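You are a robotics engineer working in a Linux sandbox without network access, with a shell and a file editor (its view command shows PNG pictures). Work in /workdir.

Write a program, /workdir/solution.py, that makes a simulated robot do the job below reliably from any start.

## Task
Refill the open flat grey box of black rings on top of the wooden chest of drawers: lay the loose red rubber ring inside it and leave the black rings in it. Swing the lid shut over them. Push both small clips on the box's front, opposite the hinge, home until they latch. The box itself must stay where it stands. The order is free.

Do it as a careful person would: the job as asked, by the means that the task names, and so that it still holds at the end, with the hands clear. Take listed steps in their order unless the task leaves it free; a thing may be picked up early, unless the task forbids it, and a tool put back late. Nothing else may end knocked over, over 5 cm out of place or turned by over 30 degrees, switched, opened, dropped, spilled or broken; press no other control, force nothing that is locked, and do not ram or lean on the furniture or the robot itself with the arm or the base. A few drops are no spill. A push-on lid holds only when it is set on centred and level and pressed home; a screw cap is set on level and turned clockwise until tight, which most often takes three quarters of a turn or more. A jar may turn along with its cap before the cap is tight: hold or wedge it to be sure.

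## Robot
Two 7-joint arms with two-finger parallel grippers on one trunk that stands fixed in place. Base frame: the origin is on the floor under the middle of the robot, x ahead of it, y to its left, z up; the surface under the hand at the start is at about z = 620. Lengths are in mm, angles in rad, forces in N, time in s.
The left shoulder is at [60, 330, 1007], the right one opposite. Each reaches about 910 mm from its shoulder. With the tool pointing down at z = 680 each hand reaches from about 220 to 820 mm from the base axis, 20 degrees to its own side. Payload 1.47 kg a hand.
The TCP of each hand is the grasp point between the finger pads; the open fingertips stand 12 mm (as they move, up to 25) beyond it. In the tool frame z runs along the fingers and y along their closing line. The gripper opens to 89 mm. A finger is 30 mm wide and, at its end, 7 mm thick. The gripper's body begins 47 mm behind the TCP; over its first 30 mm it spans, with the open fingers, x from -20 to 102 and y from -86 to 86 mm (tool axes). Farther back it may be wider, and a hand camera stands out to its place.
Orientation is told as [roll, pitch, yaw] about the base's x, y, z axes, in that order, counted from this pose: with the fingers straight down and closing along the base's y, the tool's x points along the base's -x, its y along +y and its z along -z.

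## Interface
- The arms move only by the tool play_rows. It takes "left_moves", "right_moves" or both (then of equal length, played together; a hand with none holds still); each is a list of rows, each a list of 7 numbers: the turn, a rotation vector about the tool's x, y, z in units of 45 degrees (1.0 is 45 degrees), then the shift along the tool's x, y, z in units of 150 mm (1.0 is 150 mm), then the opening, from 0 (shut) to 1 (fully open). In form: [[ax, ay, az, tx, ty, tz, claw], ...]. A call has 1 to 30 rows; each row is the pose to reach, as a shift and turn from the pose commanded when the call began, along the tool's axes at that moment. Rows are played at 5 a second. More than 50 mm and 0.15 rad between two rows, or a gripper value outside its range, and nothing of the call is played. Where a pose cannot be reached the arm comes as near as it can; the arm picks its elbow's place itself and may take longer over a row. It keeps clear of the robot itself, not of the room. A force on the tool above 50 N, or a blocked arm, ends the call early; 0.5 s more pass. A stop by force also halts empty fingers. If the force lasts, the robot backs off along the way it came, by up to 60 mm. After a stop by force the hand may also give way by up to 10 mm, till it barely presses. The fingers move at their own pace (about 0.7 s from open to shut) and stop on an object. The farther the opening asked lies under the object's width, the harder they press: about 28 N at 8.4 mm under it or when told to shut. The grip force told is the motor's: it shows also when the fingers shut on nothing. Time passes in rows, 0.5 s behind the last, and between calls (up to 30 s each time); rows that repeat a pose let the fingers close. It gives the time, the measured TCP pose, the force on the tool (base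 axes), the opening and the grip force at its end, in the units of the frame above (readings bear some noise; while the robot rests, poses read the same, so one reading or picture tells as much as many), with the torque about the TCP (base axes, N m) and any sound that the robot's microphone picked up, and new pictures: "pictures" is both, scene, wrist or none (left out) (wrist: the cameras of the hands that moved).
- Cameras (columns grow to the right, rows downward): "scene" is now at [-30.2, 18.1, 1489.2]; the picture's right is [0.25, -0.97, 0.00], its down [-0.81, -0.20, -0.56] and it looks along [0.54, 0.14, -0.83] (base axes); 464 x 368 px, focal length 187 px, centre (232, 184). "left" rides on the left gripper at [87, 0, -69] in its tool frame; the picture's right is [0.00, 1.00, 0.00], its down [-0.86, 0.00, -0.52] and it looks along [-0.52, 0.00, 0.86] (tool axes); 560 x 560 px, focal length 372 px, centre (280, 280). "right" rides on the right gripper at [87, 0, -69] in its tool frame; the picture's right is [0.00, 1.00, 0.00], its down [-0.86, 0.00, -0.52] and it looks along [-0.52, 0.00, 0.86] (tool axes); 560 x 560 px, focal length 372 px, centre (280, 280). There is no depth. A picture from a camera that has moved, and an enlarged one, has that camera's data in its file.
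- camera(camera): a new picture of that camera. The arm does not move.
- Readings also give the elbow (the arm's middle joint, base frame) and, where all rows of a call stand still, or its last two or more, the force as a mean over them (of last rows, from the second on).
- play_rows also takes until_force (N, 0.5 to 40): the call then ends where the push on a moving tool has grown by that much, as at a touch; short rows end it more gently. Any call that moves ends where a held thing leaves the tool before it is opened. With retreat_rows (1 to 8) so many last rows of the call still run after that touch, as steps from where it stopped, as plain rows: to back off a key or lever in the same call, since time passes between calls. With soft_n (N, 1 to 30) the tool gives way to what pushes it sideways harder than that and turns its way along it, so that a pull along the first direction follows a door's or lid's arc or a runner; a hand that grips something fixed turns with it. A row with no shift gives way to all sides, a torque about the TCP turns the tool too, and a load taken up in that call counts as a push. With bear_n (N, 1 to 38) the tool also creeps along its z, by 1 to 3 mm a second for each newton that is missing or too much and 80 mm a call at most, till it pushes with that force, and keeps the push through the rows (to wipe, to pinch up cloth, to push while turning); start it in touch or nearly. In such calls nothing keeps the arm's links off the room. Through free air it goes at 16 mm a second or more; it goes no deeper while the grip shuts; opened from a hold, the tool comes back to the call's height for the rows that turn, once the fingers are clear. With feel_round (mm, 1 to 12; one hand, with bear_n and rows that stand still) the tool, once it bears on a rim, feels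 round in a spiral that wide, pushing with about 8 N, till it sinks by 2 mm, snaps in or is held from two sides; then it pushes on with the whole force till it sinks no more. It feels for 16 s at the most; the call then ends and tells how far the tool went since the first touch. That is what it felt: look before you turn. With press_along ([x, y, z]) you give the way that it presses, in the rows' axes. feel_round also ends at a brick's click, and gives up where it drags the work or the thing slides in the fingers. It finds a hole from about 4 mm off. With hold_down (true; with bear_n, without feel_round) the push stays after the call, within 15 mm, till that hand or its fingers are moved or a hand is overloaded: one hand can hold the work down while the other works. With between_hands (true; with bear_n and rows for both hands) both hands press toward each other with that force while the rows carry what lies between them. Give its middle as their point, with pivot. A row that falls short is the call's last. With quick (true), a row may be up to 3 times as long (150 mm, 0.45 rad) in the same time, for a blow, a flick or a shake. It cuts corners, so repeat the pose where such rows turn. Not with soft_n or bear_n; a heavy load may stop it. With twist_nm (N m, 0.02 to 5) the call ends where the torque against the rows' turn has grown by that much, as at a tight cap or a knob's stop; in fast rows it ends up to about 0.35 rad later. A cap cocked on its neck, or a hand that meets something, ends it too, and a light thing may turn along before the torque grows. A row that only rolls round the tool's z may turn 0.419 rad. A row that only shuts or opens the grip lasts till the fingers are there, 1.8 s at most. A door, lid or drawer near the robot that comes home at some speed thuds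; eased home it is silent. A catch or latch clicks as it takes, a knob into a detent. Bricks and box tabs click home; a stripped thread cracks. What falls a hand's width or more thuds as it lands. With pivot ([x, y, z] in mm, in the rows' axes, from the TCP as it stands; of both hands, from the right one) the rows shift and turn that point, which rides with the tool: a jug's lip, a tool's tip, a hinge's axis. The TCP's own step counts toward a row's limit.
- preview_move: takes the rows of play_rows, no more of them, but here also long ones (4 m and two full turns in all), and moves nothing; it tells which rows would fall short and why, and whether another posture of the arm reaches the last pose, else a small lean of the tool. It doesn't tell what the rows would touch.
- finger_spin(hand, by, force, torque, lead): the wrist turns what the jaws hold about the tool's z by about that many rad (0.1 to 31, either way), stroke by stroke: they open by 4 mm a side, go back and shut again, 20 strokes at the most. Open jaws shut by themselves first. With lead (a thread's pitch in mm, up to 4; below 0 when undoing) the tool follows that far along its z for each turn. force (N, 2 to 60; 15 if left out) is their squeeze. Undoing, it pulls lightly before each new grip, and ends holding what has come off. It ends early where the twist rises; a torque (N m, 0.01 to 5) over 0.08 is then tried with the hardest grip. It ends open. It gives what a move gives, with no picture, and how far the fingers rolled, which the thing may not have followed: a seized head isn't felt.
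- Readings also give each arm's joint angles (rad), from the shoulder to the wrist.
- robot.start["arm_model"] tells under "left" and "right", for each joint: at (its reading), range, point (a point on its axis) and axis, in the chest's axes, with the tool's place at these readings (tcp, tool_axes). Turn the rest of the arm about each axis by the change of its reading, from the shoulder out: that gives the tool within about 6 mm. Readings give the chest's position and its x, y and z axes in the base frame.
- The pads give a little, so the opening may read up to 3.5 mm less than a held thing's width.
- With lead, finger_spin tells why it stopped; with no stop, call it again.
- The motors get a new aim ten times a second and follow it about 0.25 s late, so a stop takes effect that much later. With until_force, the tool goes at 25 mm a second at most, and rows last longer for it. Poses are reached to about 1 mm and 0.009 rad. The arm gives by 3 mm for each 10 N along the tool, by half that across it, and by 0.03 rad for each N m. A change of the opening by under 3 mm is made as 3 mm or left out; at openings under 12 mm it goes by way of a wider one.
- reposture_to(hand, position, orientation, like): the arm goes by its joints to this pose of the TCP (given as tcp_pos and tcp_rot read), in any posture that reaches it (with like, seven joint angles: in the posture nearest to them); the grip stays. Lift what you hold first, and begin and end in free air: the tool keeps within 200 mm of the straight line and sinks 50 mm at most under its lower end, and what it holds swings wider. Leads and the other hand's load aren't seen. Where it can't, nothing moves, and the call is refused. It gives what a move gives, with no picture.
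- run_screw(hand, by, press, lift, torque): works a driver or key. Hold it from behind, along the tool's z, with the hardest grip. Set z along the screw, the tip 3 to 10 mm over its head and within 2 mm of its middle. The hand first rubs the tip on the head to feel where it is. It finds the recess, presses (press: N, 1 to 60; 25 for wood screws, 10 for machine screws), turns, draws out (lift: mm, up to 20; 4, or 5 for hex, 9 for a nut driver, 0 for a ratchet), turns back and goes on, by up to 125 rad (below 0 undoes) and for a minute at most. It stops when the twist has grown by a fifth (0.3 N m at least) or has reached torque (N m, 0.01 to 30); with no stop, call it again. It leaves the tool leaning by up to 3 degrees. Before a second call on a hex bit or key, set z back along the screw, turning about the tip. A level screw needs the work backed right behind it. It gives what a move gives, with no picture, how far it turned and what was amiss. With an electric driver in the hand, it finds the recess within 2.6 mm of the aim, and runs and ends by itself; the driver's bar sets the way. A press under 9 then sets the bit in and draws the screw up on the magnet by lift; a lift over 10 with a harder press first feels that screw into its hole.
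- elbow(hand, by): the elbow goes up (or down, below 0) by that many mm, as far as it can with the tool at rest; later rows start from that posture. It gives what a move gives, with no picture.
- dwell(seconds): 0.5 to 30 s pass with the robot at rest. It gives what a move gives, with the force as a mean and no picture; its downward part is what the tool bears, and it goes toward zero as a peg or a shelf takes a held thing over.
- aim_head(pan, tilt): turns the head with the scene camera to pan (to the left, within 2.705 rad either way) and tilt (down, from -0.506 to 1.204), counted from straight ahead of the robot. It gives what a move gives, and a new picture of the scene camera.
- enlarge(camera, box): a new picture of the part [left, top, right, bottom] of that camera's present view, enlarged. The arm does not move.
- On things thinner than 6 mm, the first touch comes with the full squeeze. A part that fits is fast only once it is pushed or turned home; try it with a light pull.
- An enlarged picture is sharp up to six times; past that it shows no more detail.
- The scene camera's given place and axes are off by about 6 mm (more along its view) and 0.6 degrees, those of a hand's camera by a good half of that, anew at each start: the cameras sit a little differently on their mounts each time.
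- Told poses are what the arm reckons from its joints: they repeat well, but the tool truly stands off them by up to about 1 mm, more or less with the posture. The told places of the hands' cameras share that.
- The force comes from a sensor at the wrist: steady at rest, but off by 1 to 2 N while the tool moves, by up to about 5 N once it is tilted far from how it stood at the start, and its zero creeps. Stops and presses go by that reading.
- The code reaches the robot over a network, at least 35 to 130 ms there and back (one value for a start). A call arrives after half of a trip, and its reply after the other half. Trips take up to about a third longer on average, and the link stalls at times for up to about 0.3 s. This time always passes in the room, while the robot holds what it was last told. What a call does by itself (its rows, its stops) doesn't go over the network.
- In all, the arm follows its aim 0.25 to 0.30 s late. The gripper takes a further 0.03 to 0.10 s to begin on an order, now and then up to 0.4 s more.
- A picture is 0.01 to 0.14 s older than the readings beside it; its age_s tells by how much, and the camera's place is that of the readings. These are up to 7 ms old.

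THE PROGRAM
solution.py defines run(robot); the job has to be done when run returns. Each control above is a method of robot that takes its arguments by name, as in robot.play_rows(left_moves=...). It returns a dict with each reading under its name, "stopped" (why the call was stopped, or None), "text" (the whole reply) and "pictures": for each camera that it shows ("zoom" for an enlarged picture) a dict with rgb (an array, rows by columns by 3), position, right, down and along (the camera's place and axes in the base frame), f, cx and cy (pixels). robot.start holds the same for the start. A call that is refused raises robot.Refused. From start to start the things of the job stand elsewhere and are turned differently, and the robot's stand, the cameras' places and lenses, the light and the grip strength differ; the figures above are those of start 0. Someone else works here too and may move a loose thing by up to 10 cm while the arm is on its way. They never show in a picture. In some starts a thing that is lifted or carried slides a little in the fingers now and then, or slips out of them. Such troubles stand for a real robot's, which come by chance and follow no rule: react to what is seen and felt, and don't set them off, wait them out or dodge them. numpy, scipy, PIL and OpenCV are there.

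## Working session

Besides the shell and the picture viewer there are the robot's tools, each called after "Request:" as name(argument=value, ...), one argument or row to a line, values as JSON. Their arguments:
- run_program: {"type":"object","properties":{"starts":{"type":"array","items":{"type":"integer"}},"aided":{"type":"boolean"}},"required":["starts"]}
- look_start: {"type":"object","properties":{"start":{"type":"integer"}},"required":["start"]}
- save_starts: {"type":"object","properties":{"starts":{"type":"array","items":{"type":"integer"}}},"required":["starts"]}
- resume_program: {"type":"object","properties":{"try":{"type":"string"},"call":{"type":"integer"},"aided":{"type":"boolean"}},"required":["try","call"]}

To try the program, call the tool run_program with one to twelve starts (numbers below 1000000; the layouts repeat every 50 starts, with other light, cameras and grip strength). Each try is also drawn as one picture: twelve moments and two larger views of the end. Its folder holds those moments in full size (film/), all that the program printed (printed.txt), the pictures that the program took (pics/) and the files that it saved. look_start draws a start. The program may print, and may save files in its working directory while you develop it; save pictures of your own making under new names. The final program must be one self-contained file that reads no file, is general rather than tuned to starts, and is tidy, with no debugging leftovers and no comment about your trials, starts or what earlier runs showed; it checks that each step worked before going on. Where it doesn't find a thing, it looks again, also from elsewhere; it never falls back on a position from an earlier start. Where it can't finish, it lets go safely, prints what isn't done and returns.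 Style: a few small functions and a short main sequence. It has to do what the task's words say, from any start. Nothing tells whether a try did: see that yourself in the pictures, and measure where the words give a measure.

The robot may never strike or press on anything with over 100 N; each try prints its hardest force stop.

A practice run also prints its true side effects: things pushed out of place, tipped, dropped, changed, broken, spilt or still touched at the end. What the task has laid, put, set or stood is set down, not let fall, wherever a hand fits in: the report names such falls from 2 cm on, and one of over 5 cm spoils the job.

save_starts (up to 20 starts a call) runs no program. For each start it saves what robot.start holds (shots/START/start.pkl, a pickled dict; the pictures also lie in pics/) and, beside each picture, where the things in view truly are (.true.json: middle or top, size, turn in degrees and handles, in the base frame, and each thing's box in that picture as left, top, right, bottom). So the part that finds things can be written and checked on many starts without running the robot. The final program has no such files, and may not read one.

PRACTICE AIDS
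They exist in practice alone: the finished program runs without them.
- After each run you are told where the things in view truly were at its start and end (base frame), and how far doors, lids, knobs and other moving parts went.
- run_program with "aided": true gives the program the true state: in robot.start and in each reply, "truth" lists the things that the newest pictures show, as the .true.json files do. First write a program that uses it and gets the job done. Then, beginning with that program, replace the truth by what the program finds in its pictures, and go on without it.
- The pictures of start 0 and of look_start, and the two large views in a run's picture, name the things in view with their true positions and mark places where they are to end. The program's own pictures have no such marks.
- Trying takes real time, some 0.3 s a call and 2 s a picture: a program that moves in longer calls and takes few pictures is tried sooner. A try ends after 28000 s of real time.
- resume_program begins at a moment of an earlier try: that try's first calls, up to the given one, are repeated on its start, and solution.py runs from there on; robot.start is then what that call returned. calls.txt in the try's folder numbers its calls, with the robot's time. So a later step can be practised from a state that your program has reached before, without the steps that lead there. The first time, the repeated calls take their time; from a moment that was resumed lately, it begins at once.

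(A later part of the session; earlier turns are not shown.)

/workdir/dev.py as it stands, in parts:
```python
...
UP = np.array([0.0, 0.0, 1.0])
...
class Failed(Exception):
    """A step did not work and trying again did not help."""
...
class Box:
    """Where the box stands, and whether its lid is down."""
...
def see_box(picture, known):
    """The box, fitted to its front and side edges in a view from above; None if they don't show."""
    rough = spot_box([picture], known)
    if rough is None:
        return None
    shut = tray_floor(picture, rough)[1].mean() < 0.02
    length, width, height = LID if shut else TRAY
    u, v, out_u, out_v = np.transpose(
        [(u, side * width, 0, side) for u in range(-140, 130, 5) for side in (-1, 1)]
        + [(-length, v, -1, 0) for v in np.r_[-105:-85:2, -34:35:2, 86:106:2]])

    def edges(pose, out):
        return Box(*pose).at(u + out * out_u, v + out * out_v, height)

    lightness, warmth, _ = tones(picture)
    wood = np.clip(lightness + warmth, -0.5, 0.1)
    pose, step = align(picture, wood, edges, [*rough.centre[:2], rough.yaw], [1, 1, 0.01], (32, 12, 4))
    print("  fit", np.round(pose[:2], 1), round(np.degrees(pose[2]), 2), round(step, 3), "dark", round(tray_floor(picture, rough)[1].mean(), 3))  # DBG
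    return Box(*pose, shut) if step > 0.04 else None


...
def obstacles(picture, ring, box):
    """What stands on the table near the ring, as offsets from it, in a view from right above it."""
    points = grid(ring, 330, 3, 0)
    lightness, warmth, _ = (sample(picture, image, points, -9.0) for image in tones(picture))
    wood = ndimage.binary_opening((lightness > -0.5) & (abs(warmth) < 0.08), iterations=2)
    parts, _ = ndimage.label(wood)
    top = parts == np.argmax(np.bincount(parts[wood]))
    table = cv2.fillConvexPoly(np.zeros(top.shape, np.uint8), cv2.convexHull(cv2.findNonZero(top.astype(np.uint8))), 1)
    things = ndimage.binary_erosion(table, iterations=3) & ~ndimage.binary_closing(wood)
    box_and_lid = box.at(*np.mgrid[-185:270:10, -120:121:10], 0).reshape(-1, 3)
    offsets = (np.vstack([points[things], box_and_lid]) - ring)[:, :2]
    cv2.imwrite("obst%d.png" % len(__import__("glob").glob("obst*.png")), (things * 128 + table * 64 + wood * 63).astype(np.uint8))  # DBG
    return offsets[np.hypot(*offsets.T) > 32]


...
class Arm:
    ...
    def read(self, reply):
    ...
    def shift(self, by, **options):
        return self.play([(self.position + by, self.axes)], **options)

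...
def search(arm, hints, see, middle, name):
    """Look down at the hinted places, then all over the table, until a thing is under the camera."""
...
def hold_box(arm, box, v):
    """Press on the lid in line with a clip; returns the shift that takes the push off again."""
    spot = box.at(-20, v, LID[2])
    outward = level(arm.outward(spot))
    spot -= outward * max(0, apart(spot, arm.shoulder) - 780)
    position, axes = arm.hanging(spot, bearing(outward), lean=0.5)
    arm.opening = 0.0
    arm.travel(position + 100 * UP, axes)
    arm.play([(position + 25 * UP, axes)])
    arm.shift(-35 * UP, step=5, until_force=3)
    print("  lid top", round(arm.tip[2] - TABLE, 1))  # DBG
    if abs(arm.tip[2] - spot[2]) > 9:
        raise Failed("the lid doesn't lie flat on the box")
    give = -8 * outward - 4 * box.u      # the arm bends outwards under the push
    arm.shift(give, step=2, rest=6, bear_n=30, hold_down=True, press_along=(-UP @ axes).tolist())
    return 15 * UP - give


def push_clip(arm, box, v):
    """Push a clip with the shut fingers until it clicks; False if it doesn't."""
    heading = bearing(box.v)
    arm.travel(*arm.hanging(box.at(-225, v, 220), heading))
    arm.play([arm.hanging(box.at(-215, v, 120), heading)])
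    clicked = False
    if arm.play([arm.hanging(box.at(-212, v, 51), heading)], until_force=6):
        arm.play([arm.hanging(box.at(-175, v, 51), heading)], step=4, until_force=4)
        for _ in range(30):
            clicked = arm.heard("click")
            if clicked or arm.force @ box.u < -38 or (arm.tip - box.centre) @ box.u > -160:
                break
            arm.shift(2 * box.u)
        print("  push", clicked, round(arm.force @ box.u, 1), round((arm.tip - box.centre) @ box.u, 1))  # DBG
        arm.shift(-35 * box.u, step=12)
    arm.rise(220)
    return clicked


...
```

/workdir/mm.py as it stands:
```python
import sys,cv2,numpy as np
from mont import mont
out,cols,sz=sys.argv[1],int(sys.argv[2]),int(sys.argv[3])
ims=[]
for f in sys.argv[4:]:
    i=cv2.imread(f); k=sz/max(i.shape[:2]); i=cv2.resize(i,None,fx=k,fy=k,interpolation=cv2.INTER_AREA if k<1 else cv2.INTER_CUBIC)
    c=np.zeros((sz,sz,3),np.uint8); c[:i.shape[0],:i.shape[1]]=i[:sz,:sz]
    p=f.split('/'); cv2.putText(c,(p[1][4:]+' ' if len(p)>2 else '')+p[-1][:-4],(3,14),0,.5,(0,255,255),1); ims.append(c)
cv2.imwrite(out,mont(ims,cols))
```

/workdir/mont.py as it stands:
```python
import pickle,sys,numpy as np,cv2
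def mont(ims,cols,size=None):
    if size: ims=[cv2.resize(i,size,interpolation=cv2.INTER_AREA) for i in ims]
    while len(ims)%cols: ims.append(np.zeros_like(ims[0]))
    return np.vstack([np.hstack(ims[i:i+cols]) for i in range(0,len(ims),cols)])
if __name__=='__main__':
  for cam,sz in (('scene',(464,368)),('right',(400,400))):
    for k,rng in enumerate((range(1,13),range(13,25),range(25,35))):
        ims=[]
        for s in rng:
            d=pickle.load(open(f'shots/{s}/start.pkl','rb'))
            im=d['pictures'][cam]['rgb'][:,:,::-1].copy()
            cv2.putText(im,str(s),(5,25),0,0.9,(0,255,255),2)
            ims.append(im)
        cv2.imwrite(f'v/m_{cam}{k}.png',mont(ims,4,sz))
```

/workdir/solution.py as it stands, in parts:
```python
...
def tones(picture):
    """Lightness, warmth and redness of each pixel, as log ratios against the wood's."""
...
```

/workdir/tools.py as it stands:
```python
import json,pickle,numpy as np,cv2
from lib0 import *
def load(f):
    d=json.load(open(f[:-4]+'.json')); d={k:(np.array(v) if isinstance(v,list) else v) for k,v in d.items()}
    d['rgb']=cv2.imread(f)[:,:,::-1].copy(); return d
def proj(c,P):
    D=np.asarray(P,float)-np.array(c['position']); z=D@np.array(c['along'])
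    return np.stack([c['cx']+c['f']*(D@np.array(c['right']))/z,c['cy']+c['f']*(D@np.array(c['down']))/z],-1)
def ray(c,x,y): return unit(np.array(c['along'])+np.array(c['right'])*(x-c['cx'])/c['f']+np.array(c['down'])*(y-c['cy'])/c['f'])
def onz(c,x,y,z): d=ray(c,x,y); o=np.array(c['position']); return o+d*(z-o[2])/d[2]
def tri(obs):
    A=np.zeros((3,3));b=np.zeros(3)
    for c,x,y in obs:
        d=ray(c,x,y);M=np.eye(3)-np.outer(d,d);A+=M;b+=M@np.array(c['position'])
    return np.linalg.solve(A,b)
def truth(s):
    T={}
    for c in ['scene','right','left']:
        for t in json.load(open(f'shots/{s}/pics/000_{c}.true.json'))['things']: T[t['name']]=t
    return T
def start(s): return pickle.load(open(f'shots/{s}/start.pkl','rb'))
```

View /workdir/v/a.png

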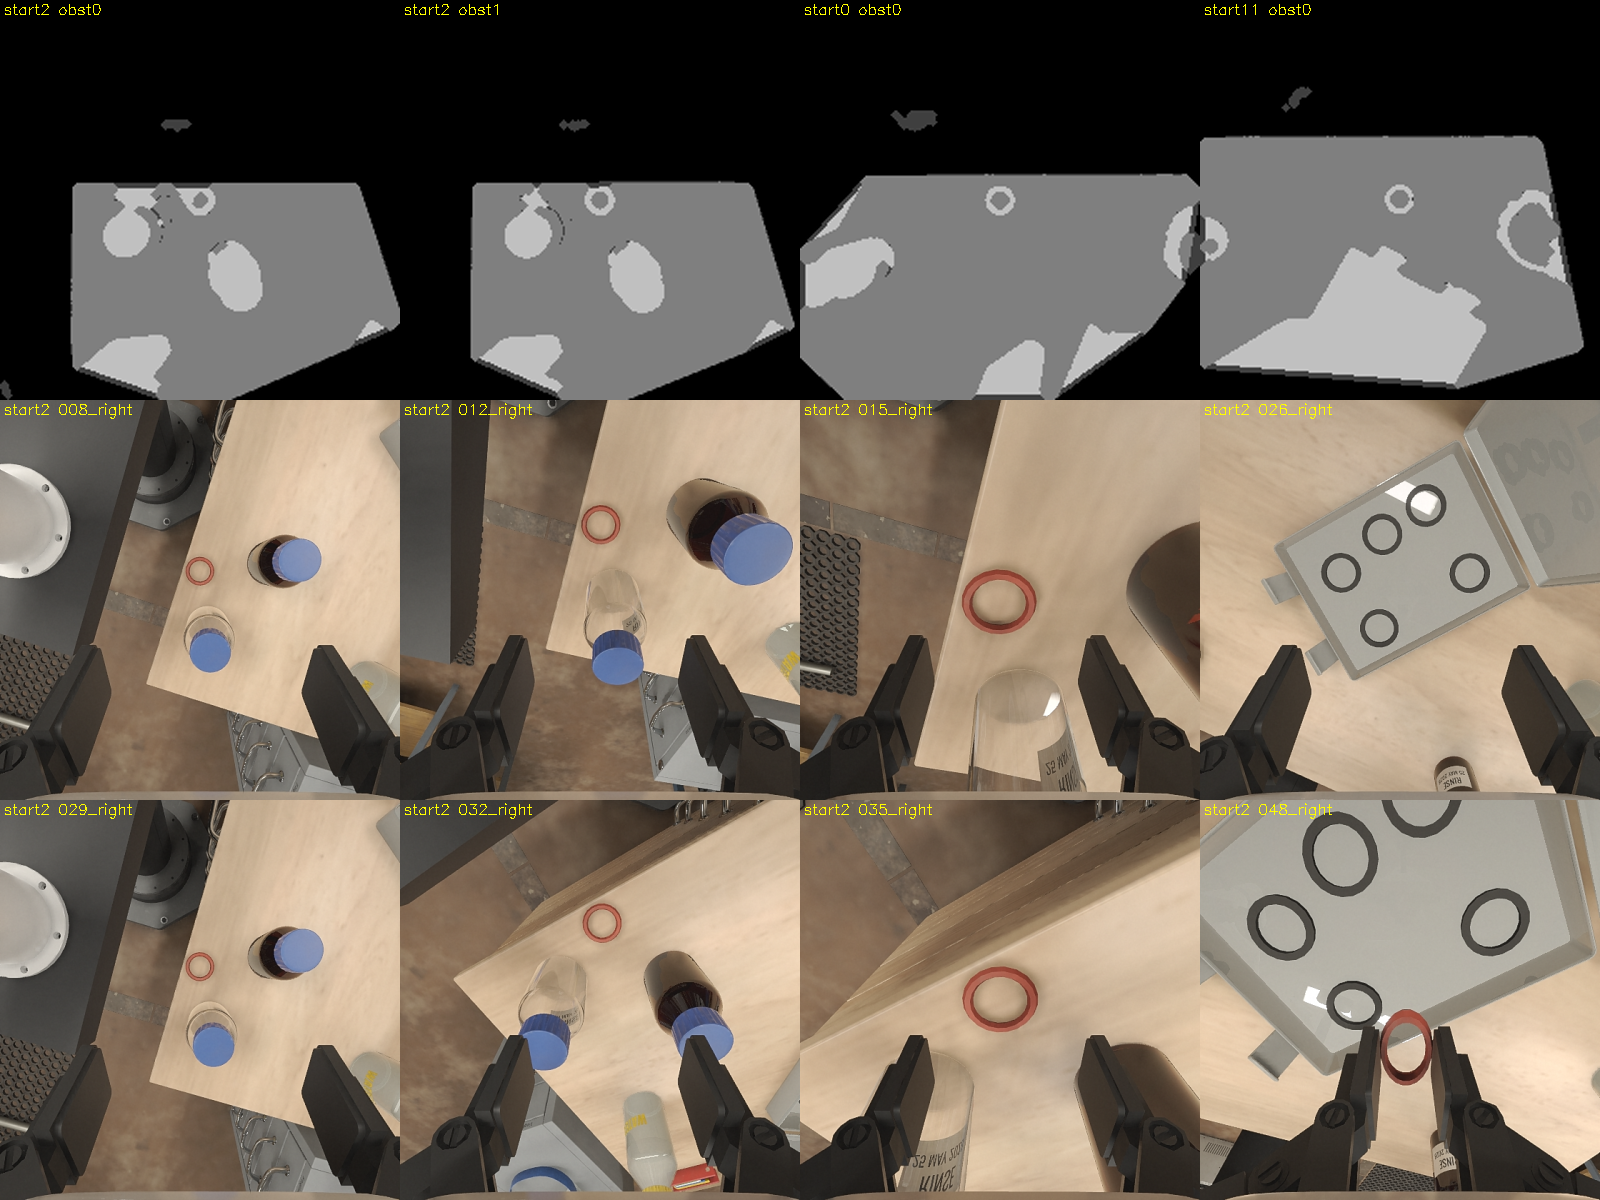

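```bash
cd /workdir && cut -c1-200 runs/012_start0/printed.txt | sed -n 8,125p
```

```text
  ring [274.  -15.5] 0.48
   7.1 l play<travel<park<run                     tip [360. 400. 450.] F [ 0.  -0.2  0.1] w 88.9/0.1 q [-0.  -0.6 -0.1  2.2 -0.1  1.5  0.1] 
   7.9 l play<travel<park<run                     tip [361. 400. 450.] F [-0.3  0.   0. ] w 88.9/0.1 q [-0.  -0.6 -0.1  2.2 -0.1  1.5  0.1] 
  spot [650. 190.] -22 0.8
  13.6 r play<travel<look_down<search             tip [619. 162. 309.] F [-0.2  0.   0.3] w 88.9/0.1 q [ 0.8  0.7 -0.1  1.3  0.1  0.7 -0.1] 
  cam [-4.1  2.4  1.4] 0.77
  spot [660. 195.] -22 0.79
  fit [682.3 183.1] -23.85 0.142 dark 0.09
  ring [295.   -9.5] 0.83
  free [  2. -32.] 60.0
  18.1 r play<travel<look_down<search             tip [325. -36. 309.] F [0.  0.  0.3] w 88.9/0.1 q [ 0.5 -0.2  0.1  2.3  0.5  1.2 -2. ] 
  cam [-5.3  1.6  0.7] 0.78
  ring [290.5 -11. ] 1.0
  heading 54 clearance 76
  22.3 r play<travel<pick_up<refill               tip [290. -11. 310.] F [ 0.1 -0.2  0. ] w 70.0/0.1 q [ 0.5 -0.3  0.5  2.3  0.1  1.1 -0.1] 
  24.0 r play<pick_up<refill<run                  tip [291. -12. 221.] F [0.  0.2 0. ] w 70.0/0.2 q [ 0.4 -0.1  0.5  2.5  0.1  0.8 -0.1] 
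  ring [290.5 -11. ] 1.0
  32.0 r play<pick_up<refill<run                  tip [291. -11.  45.] F [0.1 0.  0.1] w 70.0/0.0 q [ 0.6  0.4  0.3  2.5 -0.4  0.3  0.3] 
  ring [290.5 -11. ] 1.0
  35.8 r play<pick_up<refill<run                  tip [291.  -9.  -5.] F [ 0.3 -0.7  1.2] w 70.0/0.0 q [ 0.7  0.6  0.1  2.4 -0.5  0.1  0.4] stopped in row 15 (right hand): the force on the tool change
  37.1 r play<pick_up<refill<run                  tip [291. -10.  -3.] F [0.1 0.3 0.1] w 62.7/0.1 q [ 0.7  0.6  0.1  2.4 -0.5  0.1  0.4] 
  38.3 r play<pick_up<refill<run                  tip [291.  -9.  -1.] F [-0.1 -0.1  0.2] w 56.1/0.0 q [ 0.7  0.6  0.1  2.4 -0.5  0.1  0.4] 
  39.8 r play<pick_up<refill<run                  tip [291.  -9.  -1.] F [0.2 0.  0.4] w 48.0/0.0 q [ 0.7  0.6  0.1  2.4 -0.5  0.1  0.4] 
  41.0 r play<pick_up<refill<run                  tip [291. -10.   2.] F [0.3 0.2 0. ] w 36.7/1.2 q [ 0.7  0.6  0.1  2.4 -0.5  0.1  0.4] 
  42.6 r play<pick_up<refill<run                  tip [291. -10.   2.] F [ 0.  -0.1 -0.1] w 25.5/10.1 q [ 0.7  0.6  0.1  2.4 -0.5  0.1  0.4] 
  44.3 r play<shift<pick_up<refill                tip [291. -10.  31.] F [0.1 0.1 0. ] w 25.5/9.7 q [ 0.7  0.5  0.2  2.5 -0.5  0.2  0.4] 
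  45.9 r play<shift<pick_up<refill                tip [291. -10. 167.] F [ 0.1 -0.1  0. ] w 25.5/10.3 q [ 0.4  0.   0.5  2.5 -0.   0.6  0. ] 
  49.2 r play<travel<lay_in<refill                tip [672. 152. 165.] F [-0.1  0.3  0.1] w 25.5/10.0 q [ 0.5  1.   0.2  1.3 -0.4  0.4  0.2] 
  spot [675. 185.] -24 0.52
  fit [681.1 181.7] -23.57 0.119 dark 0.204
  51.5 r play<lay_in<refill<run                   tip [670. 152.  55.] F [0.  0.3 0.3] w 25.5/10.2 q [ 0.5  1.2  0.2  1.2 -0.4  0.3  0.2] 
  54.2 r play<shift<set_down<lay_in               tip [670. 151.  15.] F [0.  0.1 0.2] w 25.5/10.0 q [ 0.6  1.3  0.2  1.1 -0.4  0.3  0.2] stopped in row 10 (right hand): the force on the tool changed 
  55.2 r play<shift<set_down<lay_in               tip [670. 151.  16.] F [-0.2  0.3  0.3] w 25.5/10.2 q [ 0.6  1.3  0.2  1.1 -0.4  0.3  0.2] 
  57.1 r play<shift<grip<set_down                 tip [670. 151.  16.] F [-0.2  0.2  0.3] w 58.1/0.1 q [ 0.6  1.3  0.2  1.1 -0.4  0.3  0.2] 
  58.9 r play<shift<set_down<lay_in               tip [670. 151.  57.] F [-0.2  0.2  0.1] w 58.1/0.1 q [ 0.5  1.2  0.2  1.2 -0.4  0.3  0.2] 
  61.2 r play<shift<rise<look_down                tip [670. 152. 310.] F [0.1 0.1 0.3] w 58.1/0.0 q [ 0.5  0.8  0.3  1.2 -0.3  0.7  0.1] 
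  62.8 r play<travel<look_down<search             tip [651. 157. 308.] F [0.1 0.1 0.4] w 88.9/0.0 q [ 0.5  0.8  0.3  1.2 -0.3  0.8  0.1] 
  cam [-4.   2.6  1. ] 0.78
  spot [665. 190.] -24 0.78
  fit [681.  182.7] -23.89 0.143 dark 0.09
  ring [670. 154.] 1.0
  69.6 r play<travel<swing_lid<shut_lid           tip [ 624. -143.  406.] F [0.  0.1 0. ] w 88.9/0.1 q [ 0.5  0.4 -0.3  1.2  0.1  1.5  2.7] 
  cam [-3.6  0.4  0.9] 0.57
  lid 101.0 0.37
  72.3 r reposture<swing_lid<shut_lid<run         tip [ 635. -125.  421.] F [-0.4  0.6  0.8] w 88.9/0.0 q [ 0.6  0.1 -0.5  2.1  1.6  0.9  1.2] 
  74.3 r play<swing_lid<shut_lid<run              tip [817. -53. 317.] F [-0.4  0.4  0.9] w 88.9/0.1 q [ 0.4  0.9 -0.5  1.3  1.8  1.   1.3] 
  78.4 r play<swing_lid<shut_lid<run              tip [855.  11. 290.] F [-0.6  0.6  0.7] w 88.9/0.1 q [ 0.5  1.1 -0.5  0.9  1.9  0.9  1.4] 
  85.0 r play<lead_lid<swing_lid<shut_lid         tip [647. 103. 253.] F [-0.9  0.5  0.1] w 65.1/0.3 q [ 0.9  0.7 -0.4  1.8  2.2  0.9  0. ] 
  88.9 r play<lead_lid<swing_lid<shut_lid         tip [556. 164.  87.] F [-0.8 -0.3 -0.5] w 88.9/0.0 q [ 1.1  0.9 -0.5  1.7  2.3  0.8 -0.6] 
  90.9 r play<lead_lid<swing_lid<shut_lid         tip [538. 124.  75.] F [-0.6  0.4  0.7] w 88.9/0.0 q [ 1.1  0.9 -0.5  1.9  2.3  0.8 -0.7]  heard: thud
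  92.4 r play<shift<swing_lid<shut_lid            tip [515.  62. 120.] F [-0.3  0.6  0.6] w 88.9/0.0 q [ 1.1  0.7 -0.5  2.1  2.2  0.9 -0.8] 
  94.8 r play<shift<rise<swing_lid                tip [516.  61. 406.] F [-0.2  0.3  0.6] w 88.9/0.1 q [ 1.2 -0.  -0.6  2.2  1.3  0.5  0. ] 
  97.1 r reposture<swing_lid<shut_lid<run         tip [510.  42. 396.] F [-0.1  0.1  0.1] w 88.9/0.1 q [ 0.7  0.4 -0.1  1.3  0.   1.4 -0. ] 
  99.5 r play<travel<look_down<search             tip [649. 157. 309.] F [-0.3  0.4 -0.2] w 88.9/0.0 q [ 0.7  0.7 -0.   1.2  0.   0.8 -0. ] 
  cam [-4.4  2.3  1.7] 0.79
  spot [670. 195.] -24 0.77
  fit [683.1 183.7] -23.93 0.117 dark 0.0
 101.9 l play<shift<grip<run                      tip [360. 400. 450.] F [ 0.2 -0.2 -0.4] w 0.0/22.6 q [-0.  -0.6 -0.1  2.2 -0.1  1.5  0.1] 
 103.5 r play<travel<hold_box<latch               tip [640. 138. 166.] F [-0.2  0.2  0.3] w 0.0/18.8 q [ 0.7  0.8 -0.   1.5  0.   0.3 -0. ] 
 104.8 r play<hold_box<latch<run                  tip [642. 137.  92.] F [0.  0.2 0.3] w 0.0/18.7 q [ 0.7  1.  -0.   1.5  0.   0.2 -0. ] 
 106.7 r play<shift<hold_box<latch                tip [642. 138.  72.] F [-0.2  0.2  0.4] w 0.0/22.1 q [ 0.7  1.  -0.   1.5  0.   0.2 -0. ] stopped in row 7 (right hand): the force on the tool changed
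  lid top 72.3
 109.8 r play<shift<hold_box<latch                tip [642. 138.  73.] F [-2.3 -5.  29.5] w 0.0/22.3 q [ 0.7  1.  -0.   1.5  0.   0.1 -0. ] 
 113.2 l play<travel<push_clip<latch              tip [453. 221. 220.] F [ 0.1 -0.5 -0.4] w 0.0/22.6 q [-0.1 -0.1  0.3  2.4  0.   0.8  1.4] 
 114.7 l play<push_clip<latch<run                 tip [462. 215. 120.] F [ 0.  -0.2 -0.3] w 0.0/22.4 q [-0.   0.2  0.3  2.4 -0.1  0.5  1.5] 
 118.3 l play<push_clip<latch<run                 tip [465. 215.  51.] F [-0.1 -0.1 -0.3] w 0.0/22.7 q [ 0.1  0.5  0.2  2.4 -0.3  0.3  1.6] 
 120.9 l play<push_clip<latch<run                 tip [492. 202.  51.] F [-0.7  0.4  0.8] w 0.0/22.9 q [ 0.1  0.5  0.2  2.3 -0.3  0.4  1.6] stopped in row 10 (left hand): the force on the tool changed
 122.0 l play<shift<push_clip<latch               tip [493. 202.  51.] F [-3.4  0.9  1.1] w 0.0/23.1 q [ 0.1  0.5  0.2  2.3 -0.3  0.4  1.6] 
 123.0 l play<shift<push_clip<latch               tip [493. 202.  51.] F [-7.6  1.8  3.2] w 0.0/22.4 q [ 0.1  0.5  0.2  2.3 -0.2  0.4  1.6] 
 124.1 l play<shift<push_clip<latch               tip [493. 202.  51.] F [-10.1   2.8   4.6] w 0.0/22.6 q [ 0.1  0.5  0.2  2.3 -0.2  0.4  1.6] 
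 125.1 l play<shift<push_clip<latch               tip [493. 202.  51.] F [-12.4   4.2   5.7] w 0.0/22.1 q [ 0.1  0.5  0.2  2.3 -0.2  0.4  1.6] 
 126.2 l play<shift<push_clip<latch               tip [494. 202.  51.] F [-15.4   5.7   7.9] w 0.0/22.2 q [ 0.1  0.5  0.2  2.3 -0.2  0.4  1.6] 
 127.2 l play<shift<push_clip<latch               tip [495. 202.  51.] F [-17.1   6.7   9.2] w 0.0/22.0 q [ 0.1  0.5  0.2  2.3 -0.2  0.4  1.6] 
 128.3 l play<shift<push_clip<latch               tip [496. 201.  51.] F [-17.9   7.4   9.5] w 0.0/22.6 q [ 0.1  0.5  0.2  2.3 -0.2  0.4  1.6] 
 129.3 l play<shift<push_clip<latch               tip [498. 201.  50.] F [-18.9   8.1   9.7] w 0.0/22.1 q [ 0.1  0.5  0.2  2.2 -0.2  0.4  1.6] 
 130.4 l play<shift<push_clip<latch               tip [499. 201.  50.] F [-19.5   8.5   9.3] w 0.0/23.0 q [ 0.1  0.5  0.2  2.2 -0.2  0.4  1.6] 
 131.4 l play<shift<push_clip<latch               tip [502. 199.  50.] F [-17.3   8.5   8.1] w 0.0/22.7 q [ 0.1  0.5  0.2  2.2 -0.2  0.4  1.6] 
 132.5 l play<shift<push_clip<latch               tip [502. 199.  50.] F [-20.9   9.3  10.3] w 0.0/23.0 q [ 0.1  0.5  0.2  2.2 -0.2  0.4  1.6] 
 133.5 l play<shift<push_clip<latch               tip [505. 198.  50.] F [-19.1   8.2   9. ] w 0.0/22.5 q [ 0.1  0.5  0.2  2.2 -0.2  0.4  1.6]  heard: click
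  push True -20.8 -168.6
 135.0 l play<shift<push_clip<latch               tip [483. 207.  50.] F [ 0.  -0.4 -0.3] w 0.0/22.5 q [ 0.1  0.5  0.2  2.3 -0.2  0.3  1.6] 
 136.8 l play<shift<rise<push_clip                tip [483. 207. 220.] F [-0.4 -0.2 -0.3] w 0.0/22.7 q [ 0.   0.1  0.3  2.3 -0.   0.8  1.5] 
 138.1 r play<shift<latch<run                     tip [649. 136.  72.] F [-4.2 -9.  20.8] w 0.0/21.5 q [ 0.7  1.  -0.   1.4  0.   0.2 -0. ] 
 140.1 r play<shift<rise<latch                    tip [646. 137. 294.] F [-0.1  0.4  0.3] w 0.0/18.3 q [ 0.7  0.6 -0.   1.4  0.   0.6 -0. ] 
 143.3 l play<travel<latch<run                    tip [490. 434. 309.] F [ 0.2  0.  -0.2] w 0.0/22.5 q [-0.2 -0.1 -0.   2.2  0.   1.1  0.9] 
 145.0 r play<travel<look_down<search             tip [651. 158. 309.] F [-0.1  0.4  0.2] w 88.9/0.2 q [ 0.7  0.7 -0.   1.2  0.   0.8  0. ] 
  cam [-4.1  2.6  1.3] 0.79
  spot [680. 195.] -24 0.79
  fit [691.  181.2] -23.94 0.118 dark 0.0
  clip -60.0 -1.0
 146.9 r play<travel<hold_box<latch               tip [638. 191. 166.] F [-0.1  0.1 -0.2] w 0.0/22.5 q [ 0.7  0.9  0.   1.3 -0.   0.4  0. ] 
 148.2 r play<hold_box<latch<run                  tip [641. 192.  92.] F [-0.2  0.3  0.4] w 0.0/23.1 q [ 0.7  1.1  0.   1.2 -0.   0.3  0. ] 
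 150.2 r play<shift<hold_box<latch                tip [641. 193.  72.] F [0.  0.4 0.9] w 0.0/21.8 q [ 0.7  1.1  0.   1.2 -0.   0.3  0. ] stopped in row 7 (right hand): the force on the tool changed by
  lid top 72.0
 153.2 r play<shift<hold_box<latch                tip [641. 193.  72.] F [-2.7 -6.3 30.4] w 0.0/22.2 q [ 0.7  1.1 -0.   1.2 -0.   0.2  0. ] 
 155.6 l play<travel<push_clip<latch              tip [509. 328. 220.] F [ 0.   0.2 -0.3] w 0.0/22.4 q [-0.1  0.1  0.1  2.3 -0.   0.8  1.2] 
 157.1 l play<push_clip<latch<run                 tip [519. 323. 120.] F [ 0.3 -0.4 -0.5] w 0.0/23.1 q [-0.1  0.3  0.1  2.3 -0.1  0.5  1.2] 
 160.7 l play<push_clip<latch<run                 tip [521. 323.  51.] F [-0.1 -0.3 -0.2] w 0.0/22.6 q [-0.   0.5  0.1  2.3 -0.1  0.4  1.2] 
 163.4 l play<push_clip<latch<run                 tip [550. 309.  52.] F [-2.5  0.6  1.1] w 0.0/23.0 q [-0.   0.6  0.1  2.1 -0.1  0.4  1.3] stopped in row 11 (left hand): the force on the tool changed
 164.5 l play<shift<push_clip<latch               tip [550. 309.  52.] F [-4.4  1.   1.8] w 0.0/22.4 q [-0.   0.6  0.1  2.1 -0.1  0.4  1.3] 
 165.5 l play<shift<push_clip<latch               tip [550. 309.  52.] F [-7.2  2.4  3.9] w 0.0/22.1 q [-0.   0.6  0.1  2.1 -0.1  0.4  1.3] 
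 166.6 l play<shift<push_clip<latch               tip [551. 309.  52.] F [-11.1   2.7   5.9] w 0.0/22.7 q [-0.   0.6  0.1  2.1 -0.1  0.4  1.3] 
 167.6 l play<shift<push_clip<latch               tip [551. 309.  52.] F [-12.4   3.4   5.5] w 0.0/22.7 q [-0.   0.6  0.   2.1 -0.1  0.4  1.3] 
 168.7 l play<shift<push_clip<latch               tip [554. 309.  52.] F [-10.7   4.8   4.9] w 0.0/22.4 q [-0.   0.6  0.   2.1 -0.1  0.4  1.3] 
 169.7 l play<shift<push_clip<latch               tip [555. 309.  52.] F [-12.7   5.9   6.1] w 0.0/22.6 q [-0.   0.6  0.   2.1 -0.1  0.4  1.3] 
 170.8 l play<shift<push_clip<latch               tip [557. 308.  52.] F [-12.1   5.3   6.2] w 0.0/22.3 q [-0.   0.6  0.   2.1 -0.1  0.5  1.3]  heard: click
  push True -13.2 -173.9
 172.2 l play<shift<push_clip<latch               tip [531. 318.  51.] F [ 0.1 -0.5 -0.1] w 0.0/22.4 q [-0.   0.5  0.   2.2 -0.1  0.4  1.2] 
 174.1 l play<shift<rise<push_clip                tip [531. 318. 220.] F [ 0.  -0.4 -0.7] w 0.0/22.2 q [-0.   0.1  0.1  2.2 -0.   0.8  1.2] 
 175.3 r play<shift<latch<run                     tip [645. 196.  72.] F [-3.2 -3.1 16.8] w 0.0/22.2 q [ 0.7  1.2  0.   1.2 -0.   0.3  0. ] 
 177.3 r play<shift<rise<latch                    tip [644. 196. 294.] F [-0.1  0.6  0.3] w 0.0/22.4 q [ 0.7  0.8  0.   1.2 -0.   0.7  0. ] 
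 179.8 l play<travel<latch<run                    tip [496. 430. 310.] F [ 0.2 -0.2 -0.6] w 0.0/22.7 q [-0.2 -0.1 -0.1  2.1 -0.   1.1  0.9] 
 181.4 r play<travel<look_down<search             tip [659. 155. 309.] F [-0.1  0.5  0.1] w 88.9/0.2 q [ 0.7  0.8  0.   1.1 -0.   0.8 -0. ] 
  cam [-3.6  1.9  0.9] 0.79
  spot [680. 195.] -24 0.81
  fit [695.5 182.1] -24.84 0.117 dark 0.0
  clip 60.0 -1.0
 185.8 r play<travel<park<run                     tip [ 359. -399.  451.] F [ 0.5  0.2 -0.1] w 88.9/0.0 q [ 0.2 -0.6 -0.3  2.2 -0.2  1.5  0.2] 
```

```bash
cd /workdir && cat > t3.py <<'E'
from tools import load
import solution as S, numpy as np, cv2, sys
from mont import mont
ims=[]
for f in sys.argv[1:]:
    c=load(f); l,w,r=S.tones(c)
    ims.append(cv2.resize(c['rgb'][:,:,::-1],(400,400)))
    for im,lo,hi in ((l,-1,0.3),(w,-0.4,0.4),(r,-0.2,0.2)):
        ims.append(cv2.resize(cv2.applyColorMap((np.clip((im-lo)/(hi-lo),0,1)*255).astype(np.uint8),cv2.COLORMAP_JET),(400,400)))
cv2.imwrite('v/a.png',mont(ims,4))
E
ls runs/012_start0/pics runs/012_start11/pics | grep right.png | tr '\n' ' '; python3 t3.py runs/012_start2/pics/008_right.png runs/012_start0/pics/008_right.png runs/012_start11/pics/008_right.png
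```

```text
000_right.png 006_right.png 008_right.png 012_right.png 015_right.png 028_right.png 038_right.png 041_right.png 056_right.png 090_right.png 116_right.png 000_right.png 006_right.png 008_right.png 012_right.png 015_right.png 028_right.png 038_right.png 041_right.png 056_right.png 082_right.png 106_right.png 
```

View /workdir/v/a.png

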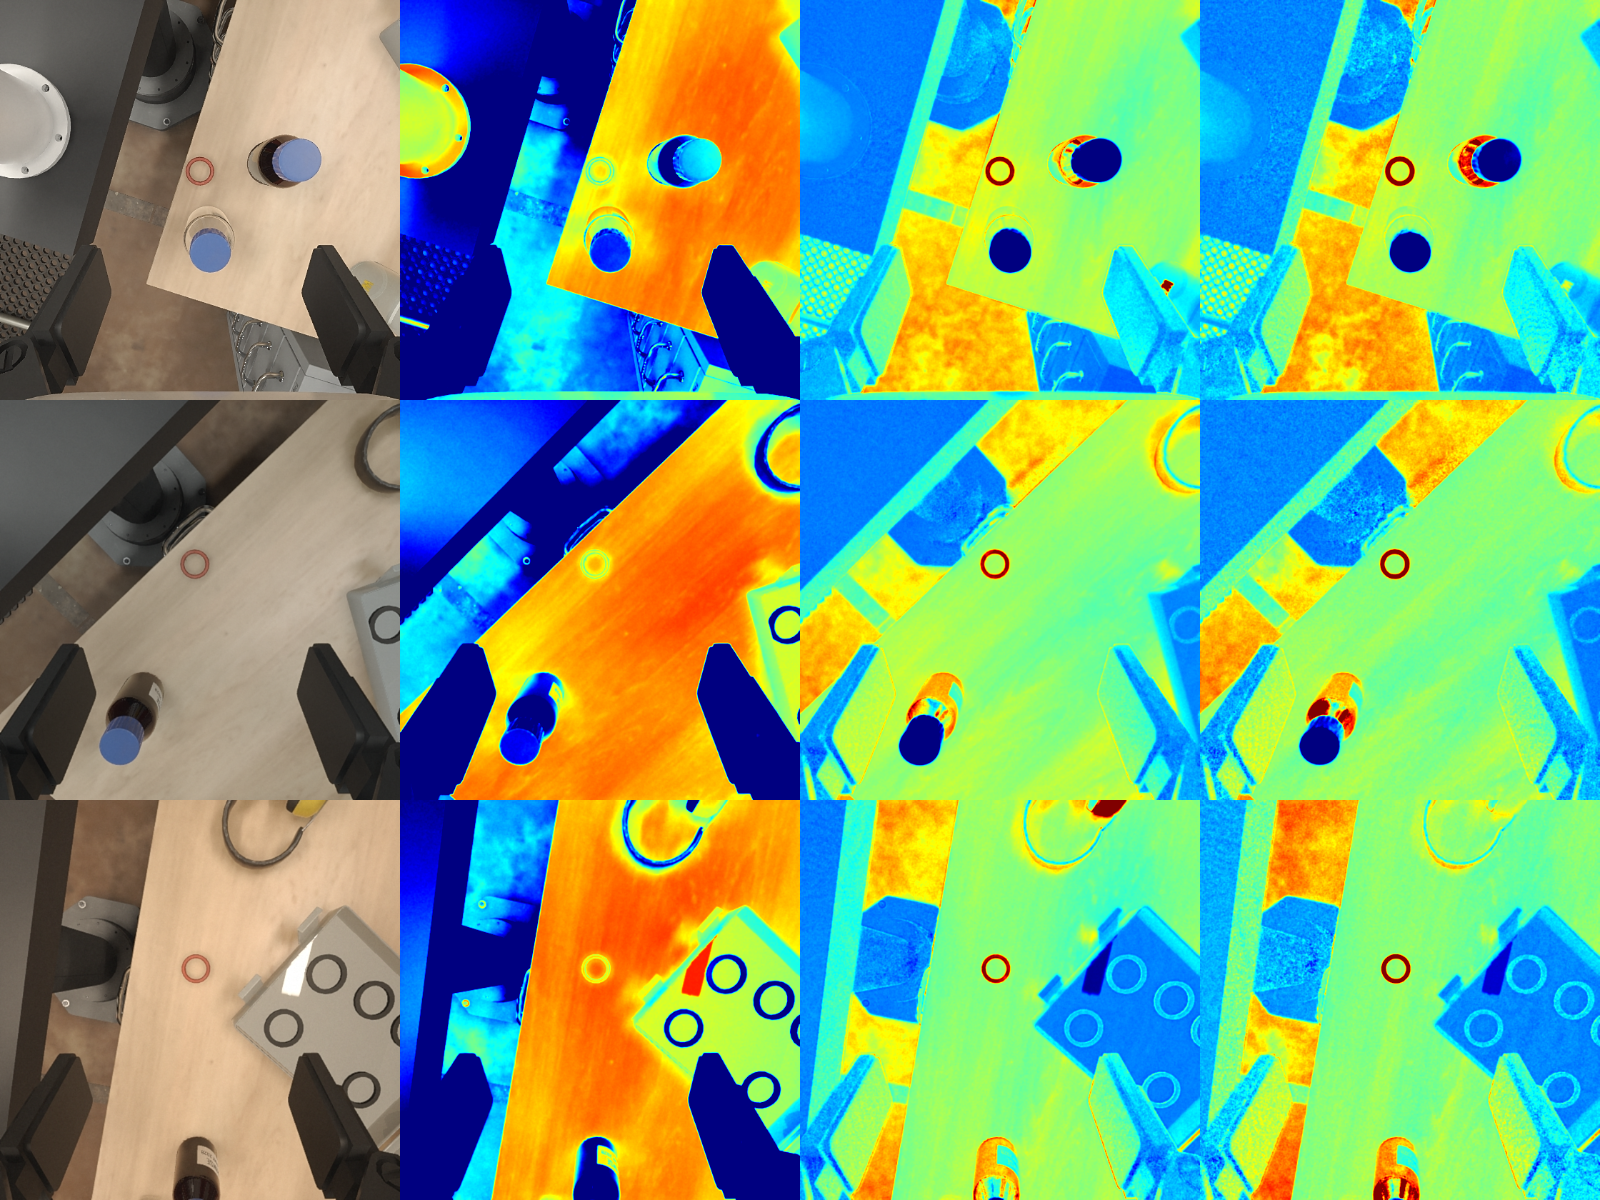

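```bash
cd /workdir && python3 mm.py v/a.png 3 520 runs/012_start0/pics/{006,028,038}_right.png runs/012_start11/pics/{006,028,038}_right.png; cut -c1-200 runs/012_start11/printed.txt | grep -n "set_down\|push \|fit\|thud\|lid"
```

```text
15:  fit [620.2   1.8] -29.87 0.15 dark 0.078
37:  fit [620.3   0. ] -29.62 0.105 dark 0.111
39:  52.5 r play<shift<set_down<lay_in               tip [606. -29.   6.] F [ 0.2 -0.1  0.1] w 25.6/9.0 q [ 0.8  1.1 -0.3  1.5  0.5  0.7 -0.3] stopped in row 12 (right hand): the force on the tool change
40:  53.5 r play<shift<set_down<lay_in               tip [606. -29.   7.] F [ 0.4 -0.2  0.3] w 25.6/9.2 q [ 0.8  1.1 -0.4  1.5  0.5  0.7 -0.3] 
41:  55.3 r play<shift<grip<set_down                 tip [606. -29.   7.] F [0.2 0.  0.3] w 58.0/0.1 q [ 0.8  1.1 -0.4  1.5  0.5  0.7 -0.3] 
42:  57.1 r play<shift<set_down<lay_in               tip [606. -30.  47.] F [0.3 0.1 0.2] w 58.0/0.0 q [ 0.8  1.  -0.4  1.5  0.4  0.8 -0.3] 
47:  fit [6.208e+02 4.000e-01] -29.89 0.151 dark 0.085
49:  67.6 r play<travel<swing_lid<shut_lid           tip [ 530. -317.  407.] F [0.3 0.  0. ] w 88.8/0.0 q [ 0.8 -0.1 -0.7  1.8 -0.   1.3  2.6] 
51:  lid 110.5 0.45
52:  70.0 r reposture<swing_lid<shut_lid<run         tip [ 542. -298.  422.] F [0.  0.1 0. ] w 88.8/0.1 q [-0.5 -0.2  0.1  2.4  1.4  1.2  1.3] 
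53:  72.2 r play<swing_lid<shut_lid<run              tip [ 770. -271.  303.] F [ 0.1 -0.2  0.1] w 88.8/0.1 q [-0.3  0.6  0.2  1.6  1.4  0.9  1.3] 
54:  76.3 r play<swing_lid<shut_lid<run              tip [ 812. -209.  274.] F [-0.1 -0.3  0. ] w 88.8/0.0 q [-0.2  0.8  0.2  1.4  1.4  0.8  1.3] 
55:  82.9 r play<lead_lid<swing_lid<shut_lid         tip [ 638. -123.  288.] F [-0.1  0.  -0.2] w 40.4/0.0 q [-0.2  0.3  0.4  2.2  2.   0.8  0.1] 
56:  88.1 r play<lead_lid<swing_lid<shut_lid         tip [493.  -5.  88.] F [-1.3 -0.4 -0.8] w 88.8/0.8 q [ 0.1  0.6  0.3  2.2  2.3  0.6 -1.3] 
57:  90.1 r play<lead_lid<swing_lid<shut_lid         tip [473. -43.  74.] F [0.  0.1 0.3] w 88.4/0.0 q [ 0.1  0.6  0.3  2.4  2.3  0.7 -1.3]  heard: thud
58:  91.5 r play<shift<swing_lid<shut_lid            tip [ 444. -103.  119.] F [0.2 0.1 0.1] w 88.4/0.1 q [-0.   0.3  0.3  2.6  2.1  0.8 -1.2] 
59:  93.8 r play<shift<rise<swing_lid                tip [ 442. -103.  407.] F [ 0.  -0.1  0. ] w 88.4/0.0 q [-0.1 -0.6  0.3  2.6  1.3  0.9 -0. ] 
60:  96.1 r reposture<swing_lid<shut_lid<run         tip [ 433. -120.  397.] F [-0.1 -0.2  0.1] w 88.4/0.1 q [ 0.4 -0.2  0.1  2.   0.   1.3 -0. ] 
64:  fit [6.207e+02 6.000e-01] -29.93 0.126 dark 0.0
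69:  lid top 73.7
80:  push True -12.9 -177.2
89:  fit [620.9   0.9] -29.89 0.126 dark 0.0
94:  lid top 74.0
105:  push True -11.4 -176.9
114:  fit [622.    1.7] -30.0 0.131 dark 0.0
```

View /workdir/v/a.png

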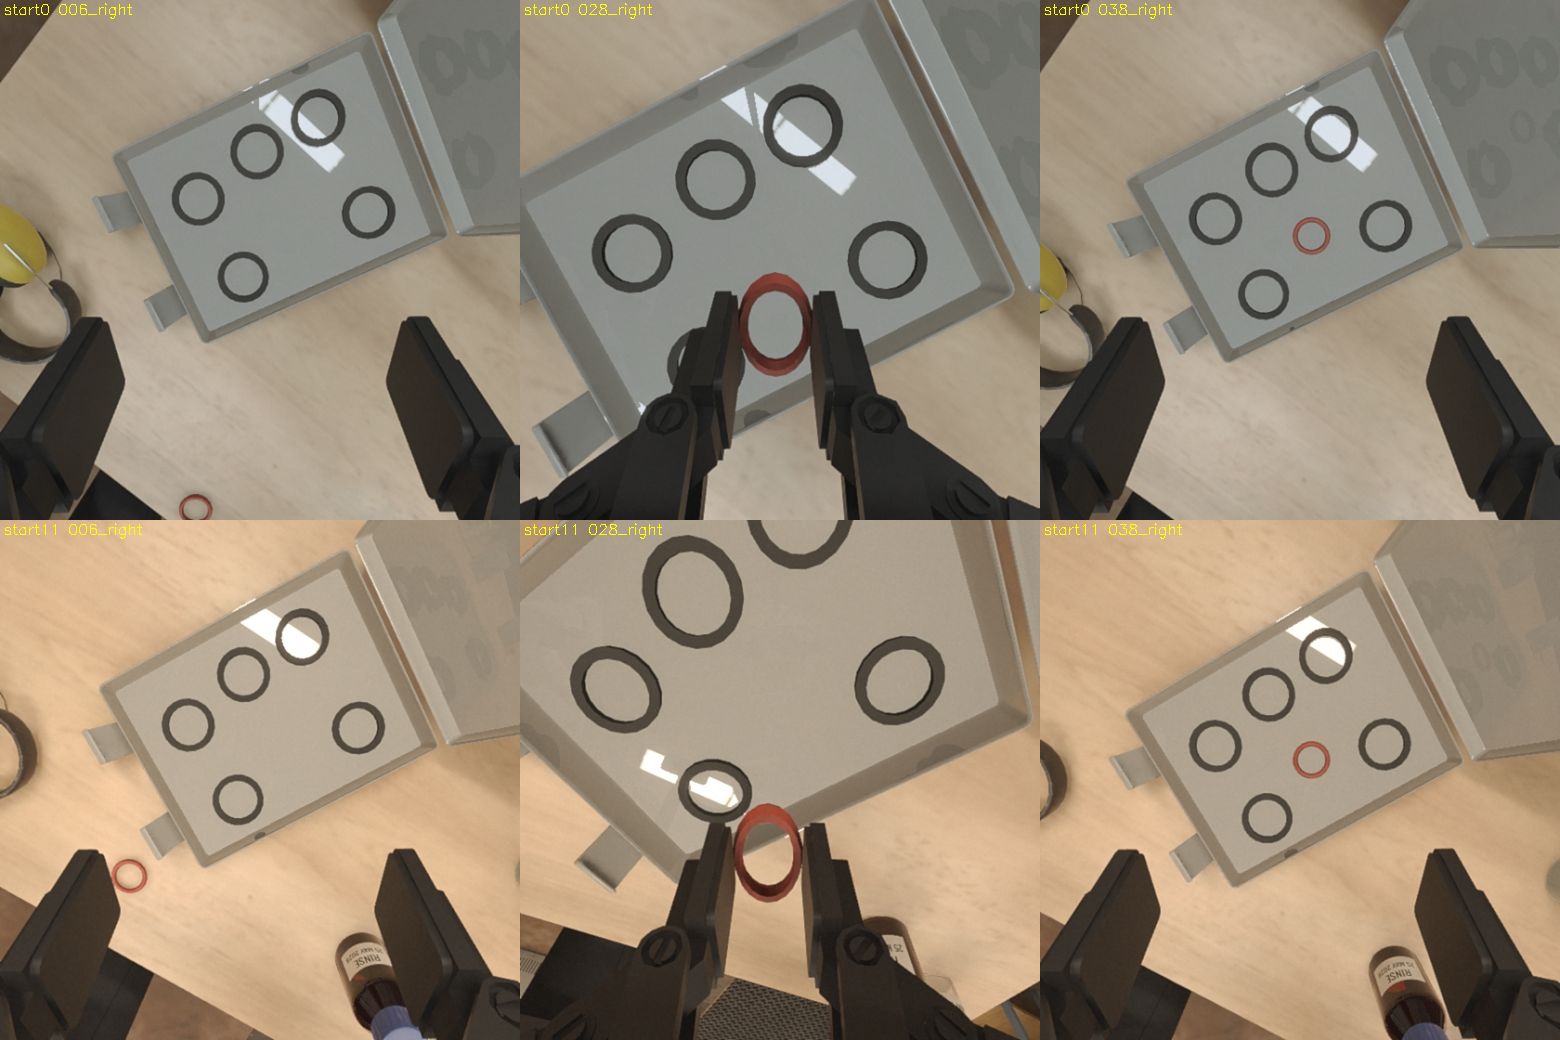

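```bash
cd /workdir && python3 - <<'E'
s=open('dev.py').read()
old=s[s.index('    wood = ndimage.binary_opening((lightness > -0.5)'):s.index('    box_and_lid = ')]
new='''    wood = ndimage.binary_opening((lightness > -0.5) & (abs(warmth) < 0.09), iterations=2)
    parts, _ = ndimage.label(wood)
    top = (parts == np.argmax(np.bincount(parts[wood]))).astype(np.uint8)
    table = cv2.fillConvexPoly(top, cv2.convexHull(cv2.findNonZero(top)), 1)
    unlike_wood = (lightness < -0.6) | (warmth < -0.1) | (warmth > 0.3)
    things = ndimage.binary_erosion(table, iterations=3) & ndimage.binary_opening(unlike_wood)
'''
s=s.replace(old,new)
old=s[s.index('    if abs(arm.tip[2] - spot[2]) > 9:'):s.index('def push_clip')]
new='''    if abs(arm.tip[2] - spot[2] - 7) > 7:       # the leant fingers touch with a corner
        raise Failed("the lid doesn't lie flat on the box")
    gives = [-10 * outward - 3 * box.u, -5 * box.u]     # against the arm's bending, then the clip's push
    for give in gives:
        arm.shift(give, step=2, rest=6, bear_n=36, hold_down=True, press_along=(-UP @ axes).tolist())
    return 15 * UP - sum(gives)


'''
s=s.replace(old,new)
s=s.replace('''        print("  push", clicked, round(arm.force @ box.u, 1), round((arm.tip - box.centre) @ box.u, 1))  # DBG''','''        print("  push", clicked, round(arm.force @ box.u, 1), round((arm.tip - box.centre) @ box.u, 1), "holder", (box.axes @ arm.reply["right_contact_force"]).round(1))  # DBG''')
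s=s.replace('return Box(*pose, shut) if step > 0.04 else None','return Box(*pose, shut) if step > 0.06 else None')
open('dev.py','w').write(s)
E
cp dev.py solution.py
cat > summ2.py <<'E'
import sys,re,glob
for d in sys.argv[1:]:
    L=open(d+'/printed.txt').read().split('\n'); print('==',d)
    out=[]
    for l in L:
        if l.startswith(('  fit','  heading','  push','  lid','  clip','Stopped','Trace')) or 'left the tool' in l or 'Error' in l: out.append(' '.join(l.split())[:110])
        elif 'stopped' in l and not any(k in l for k in ('hold_box','push_clip','set_down')) and not re.search(r'pick_up.*tip \[.* -?\d\.\]',l): out.append('!! '+' '.join(l.split())[:150])
        elif 'set_down' in l and 'stopped' in l: out.append('set '+re.search(r'tip \[.*?\]',l).group(0))
        elif 'thud' in l: out.append('thud@'+l.split()[2].split('<')[1])
    print(' | '.join(out))
E
python3 -c "import solution"
```

```text
(no output)
```

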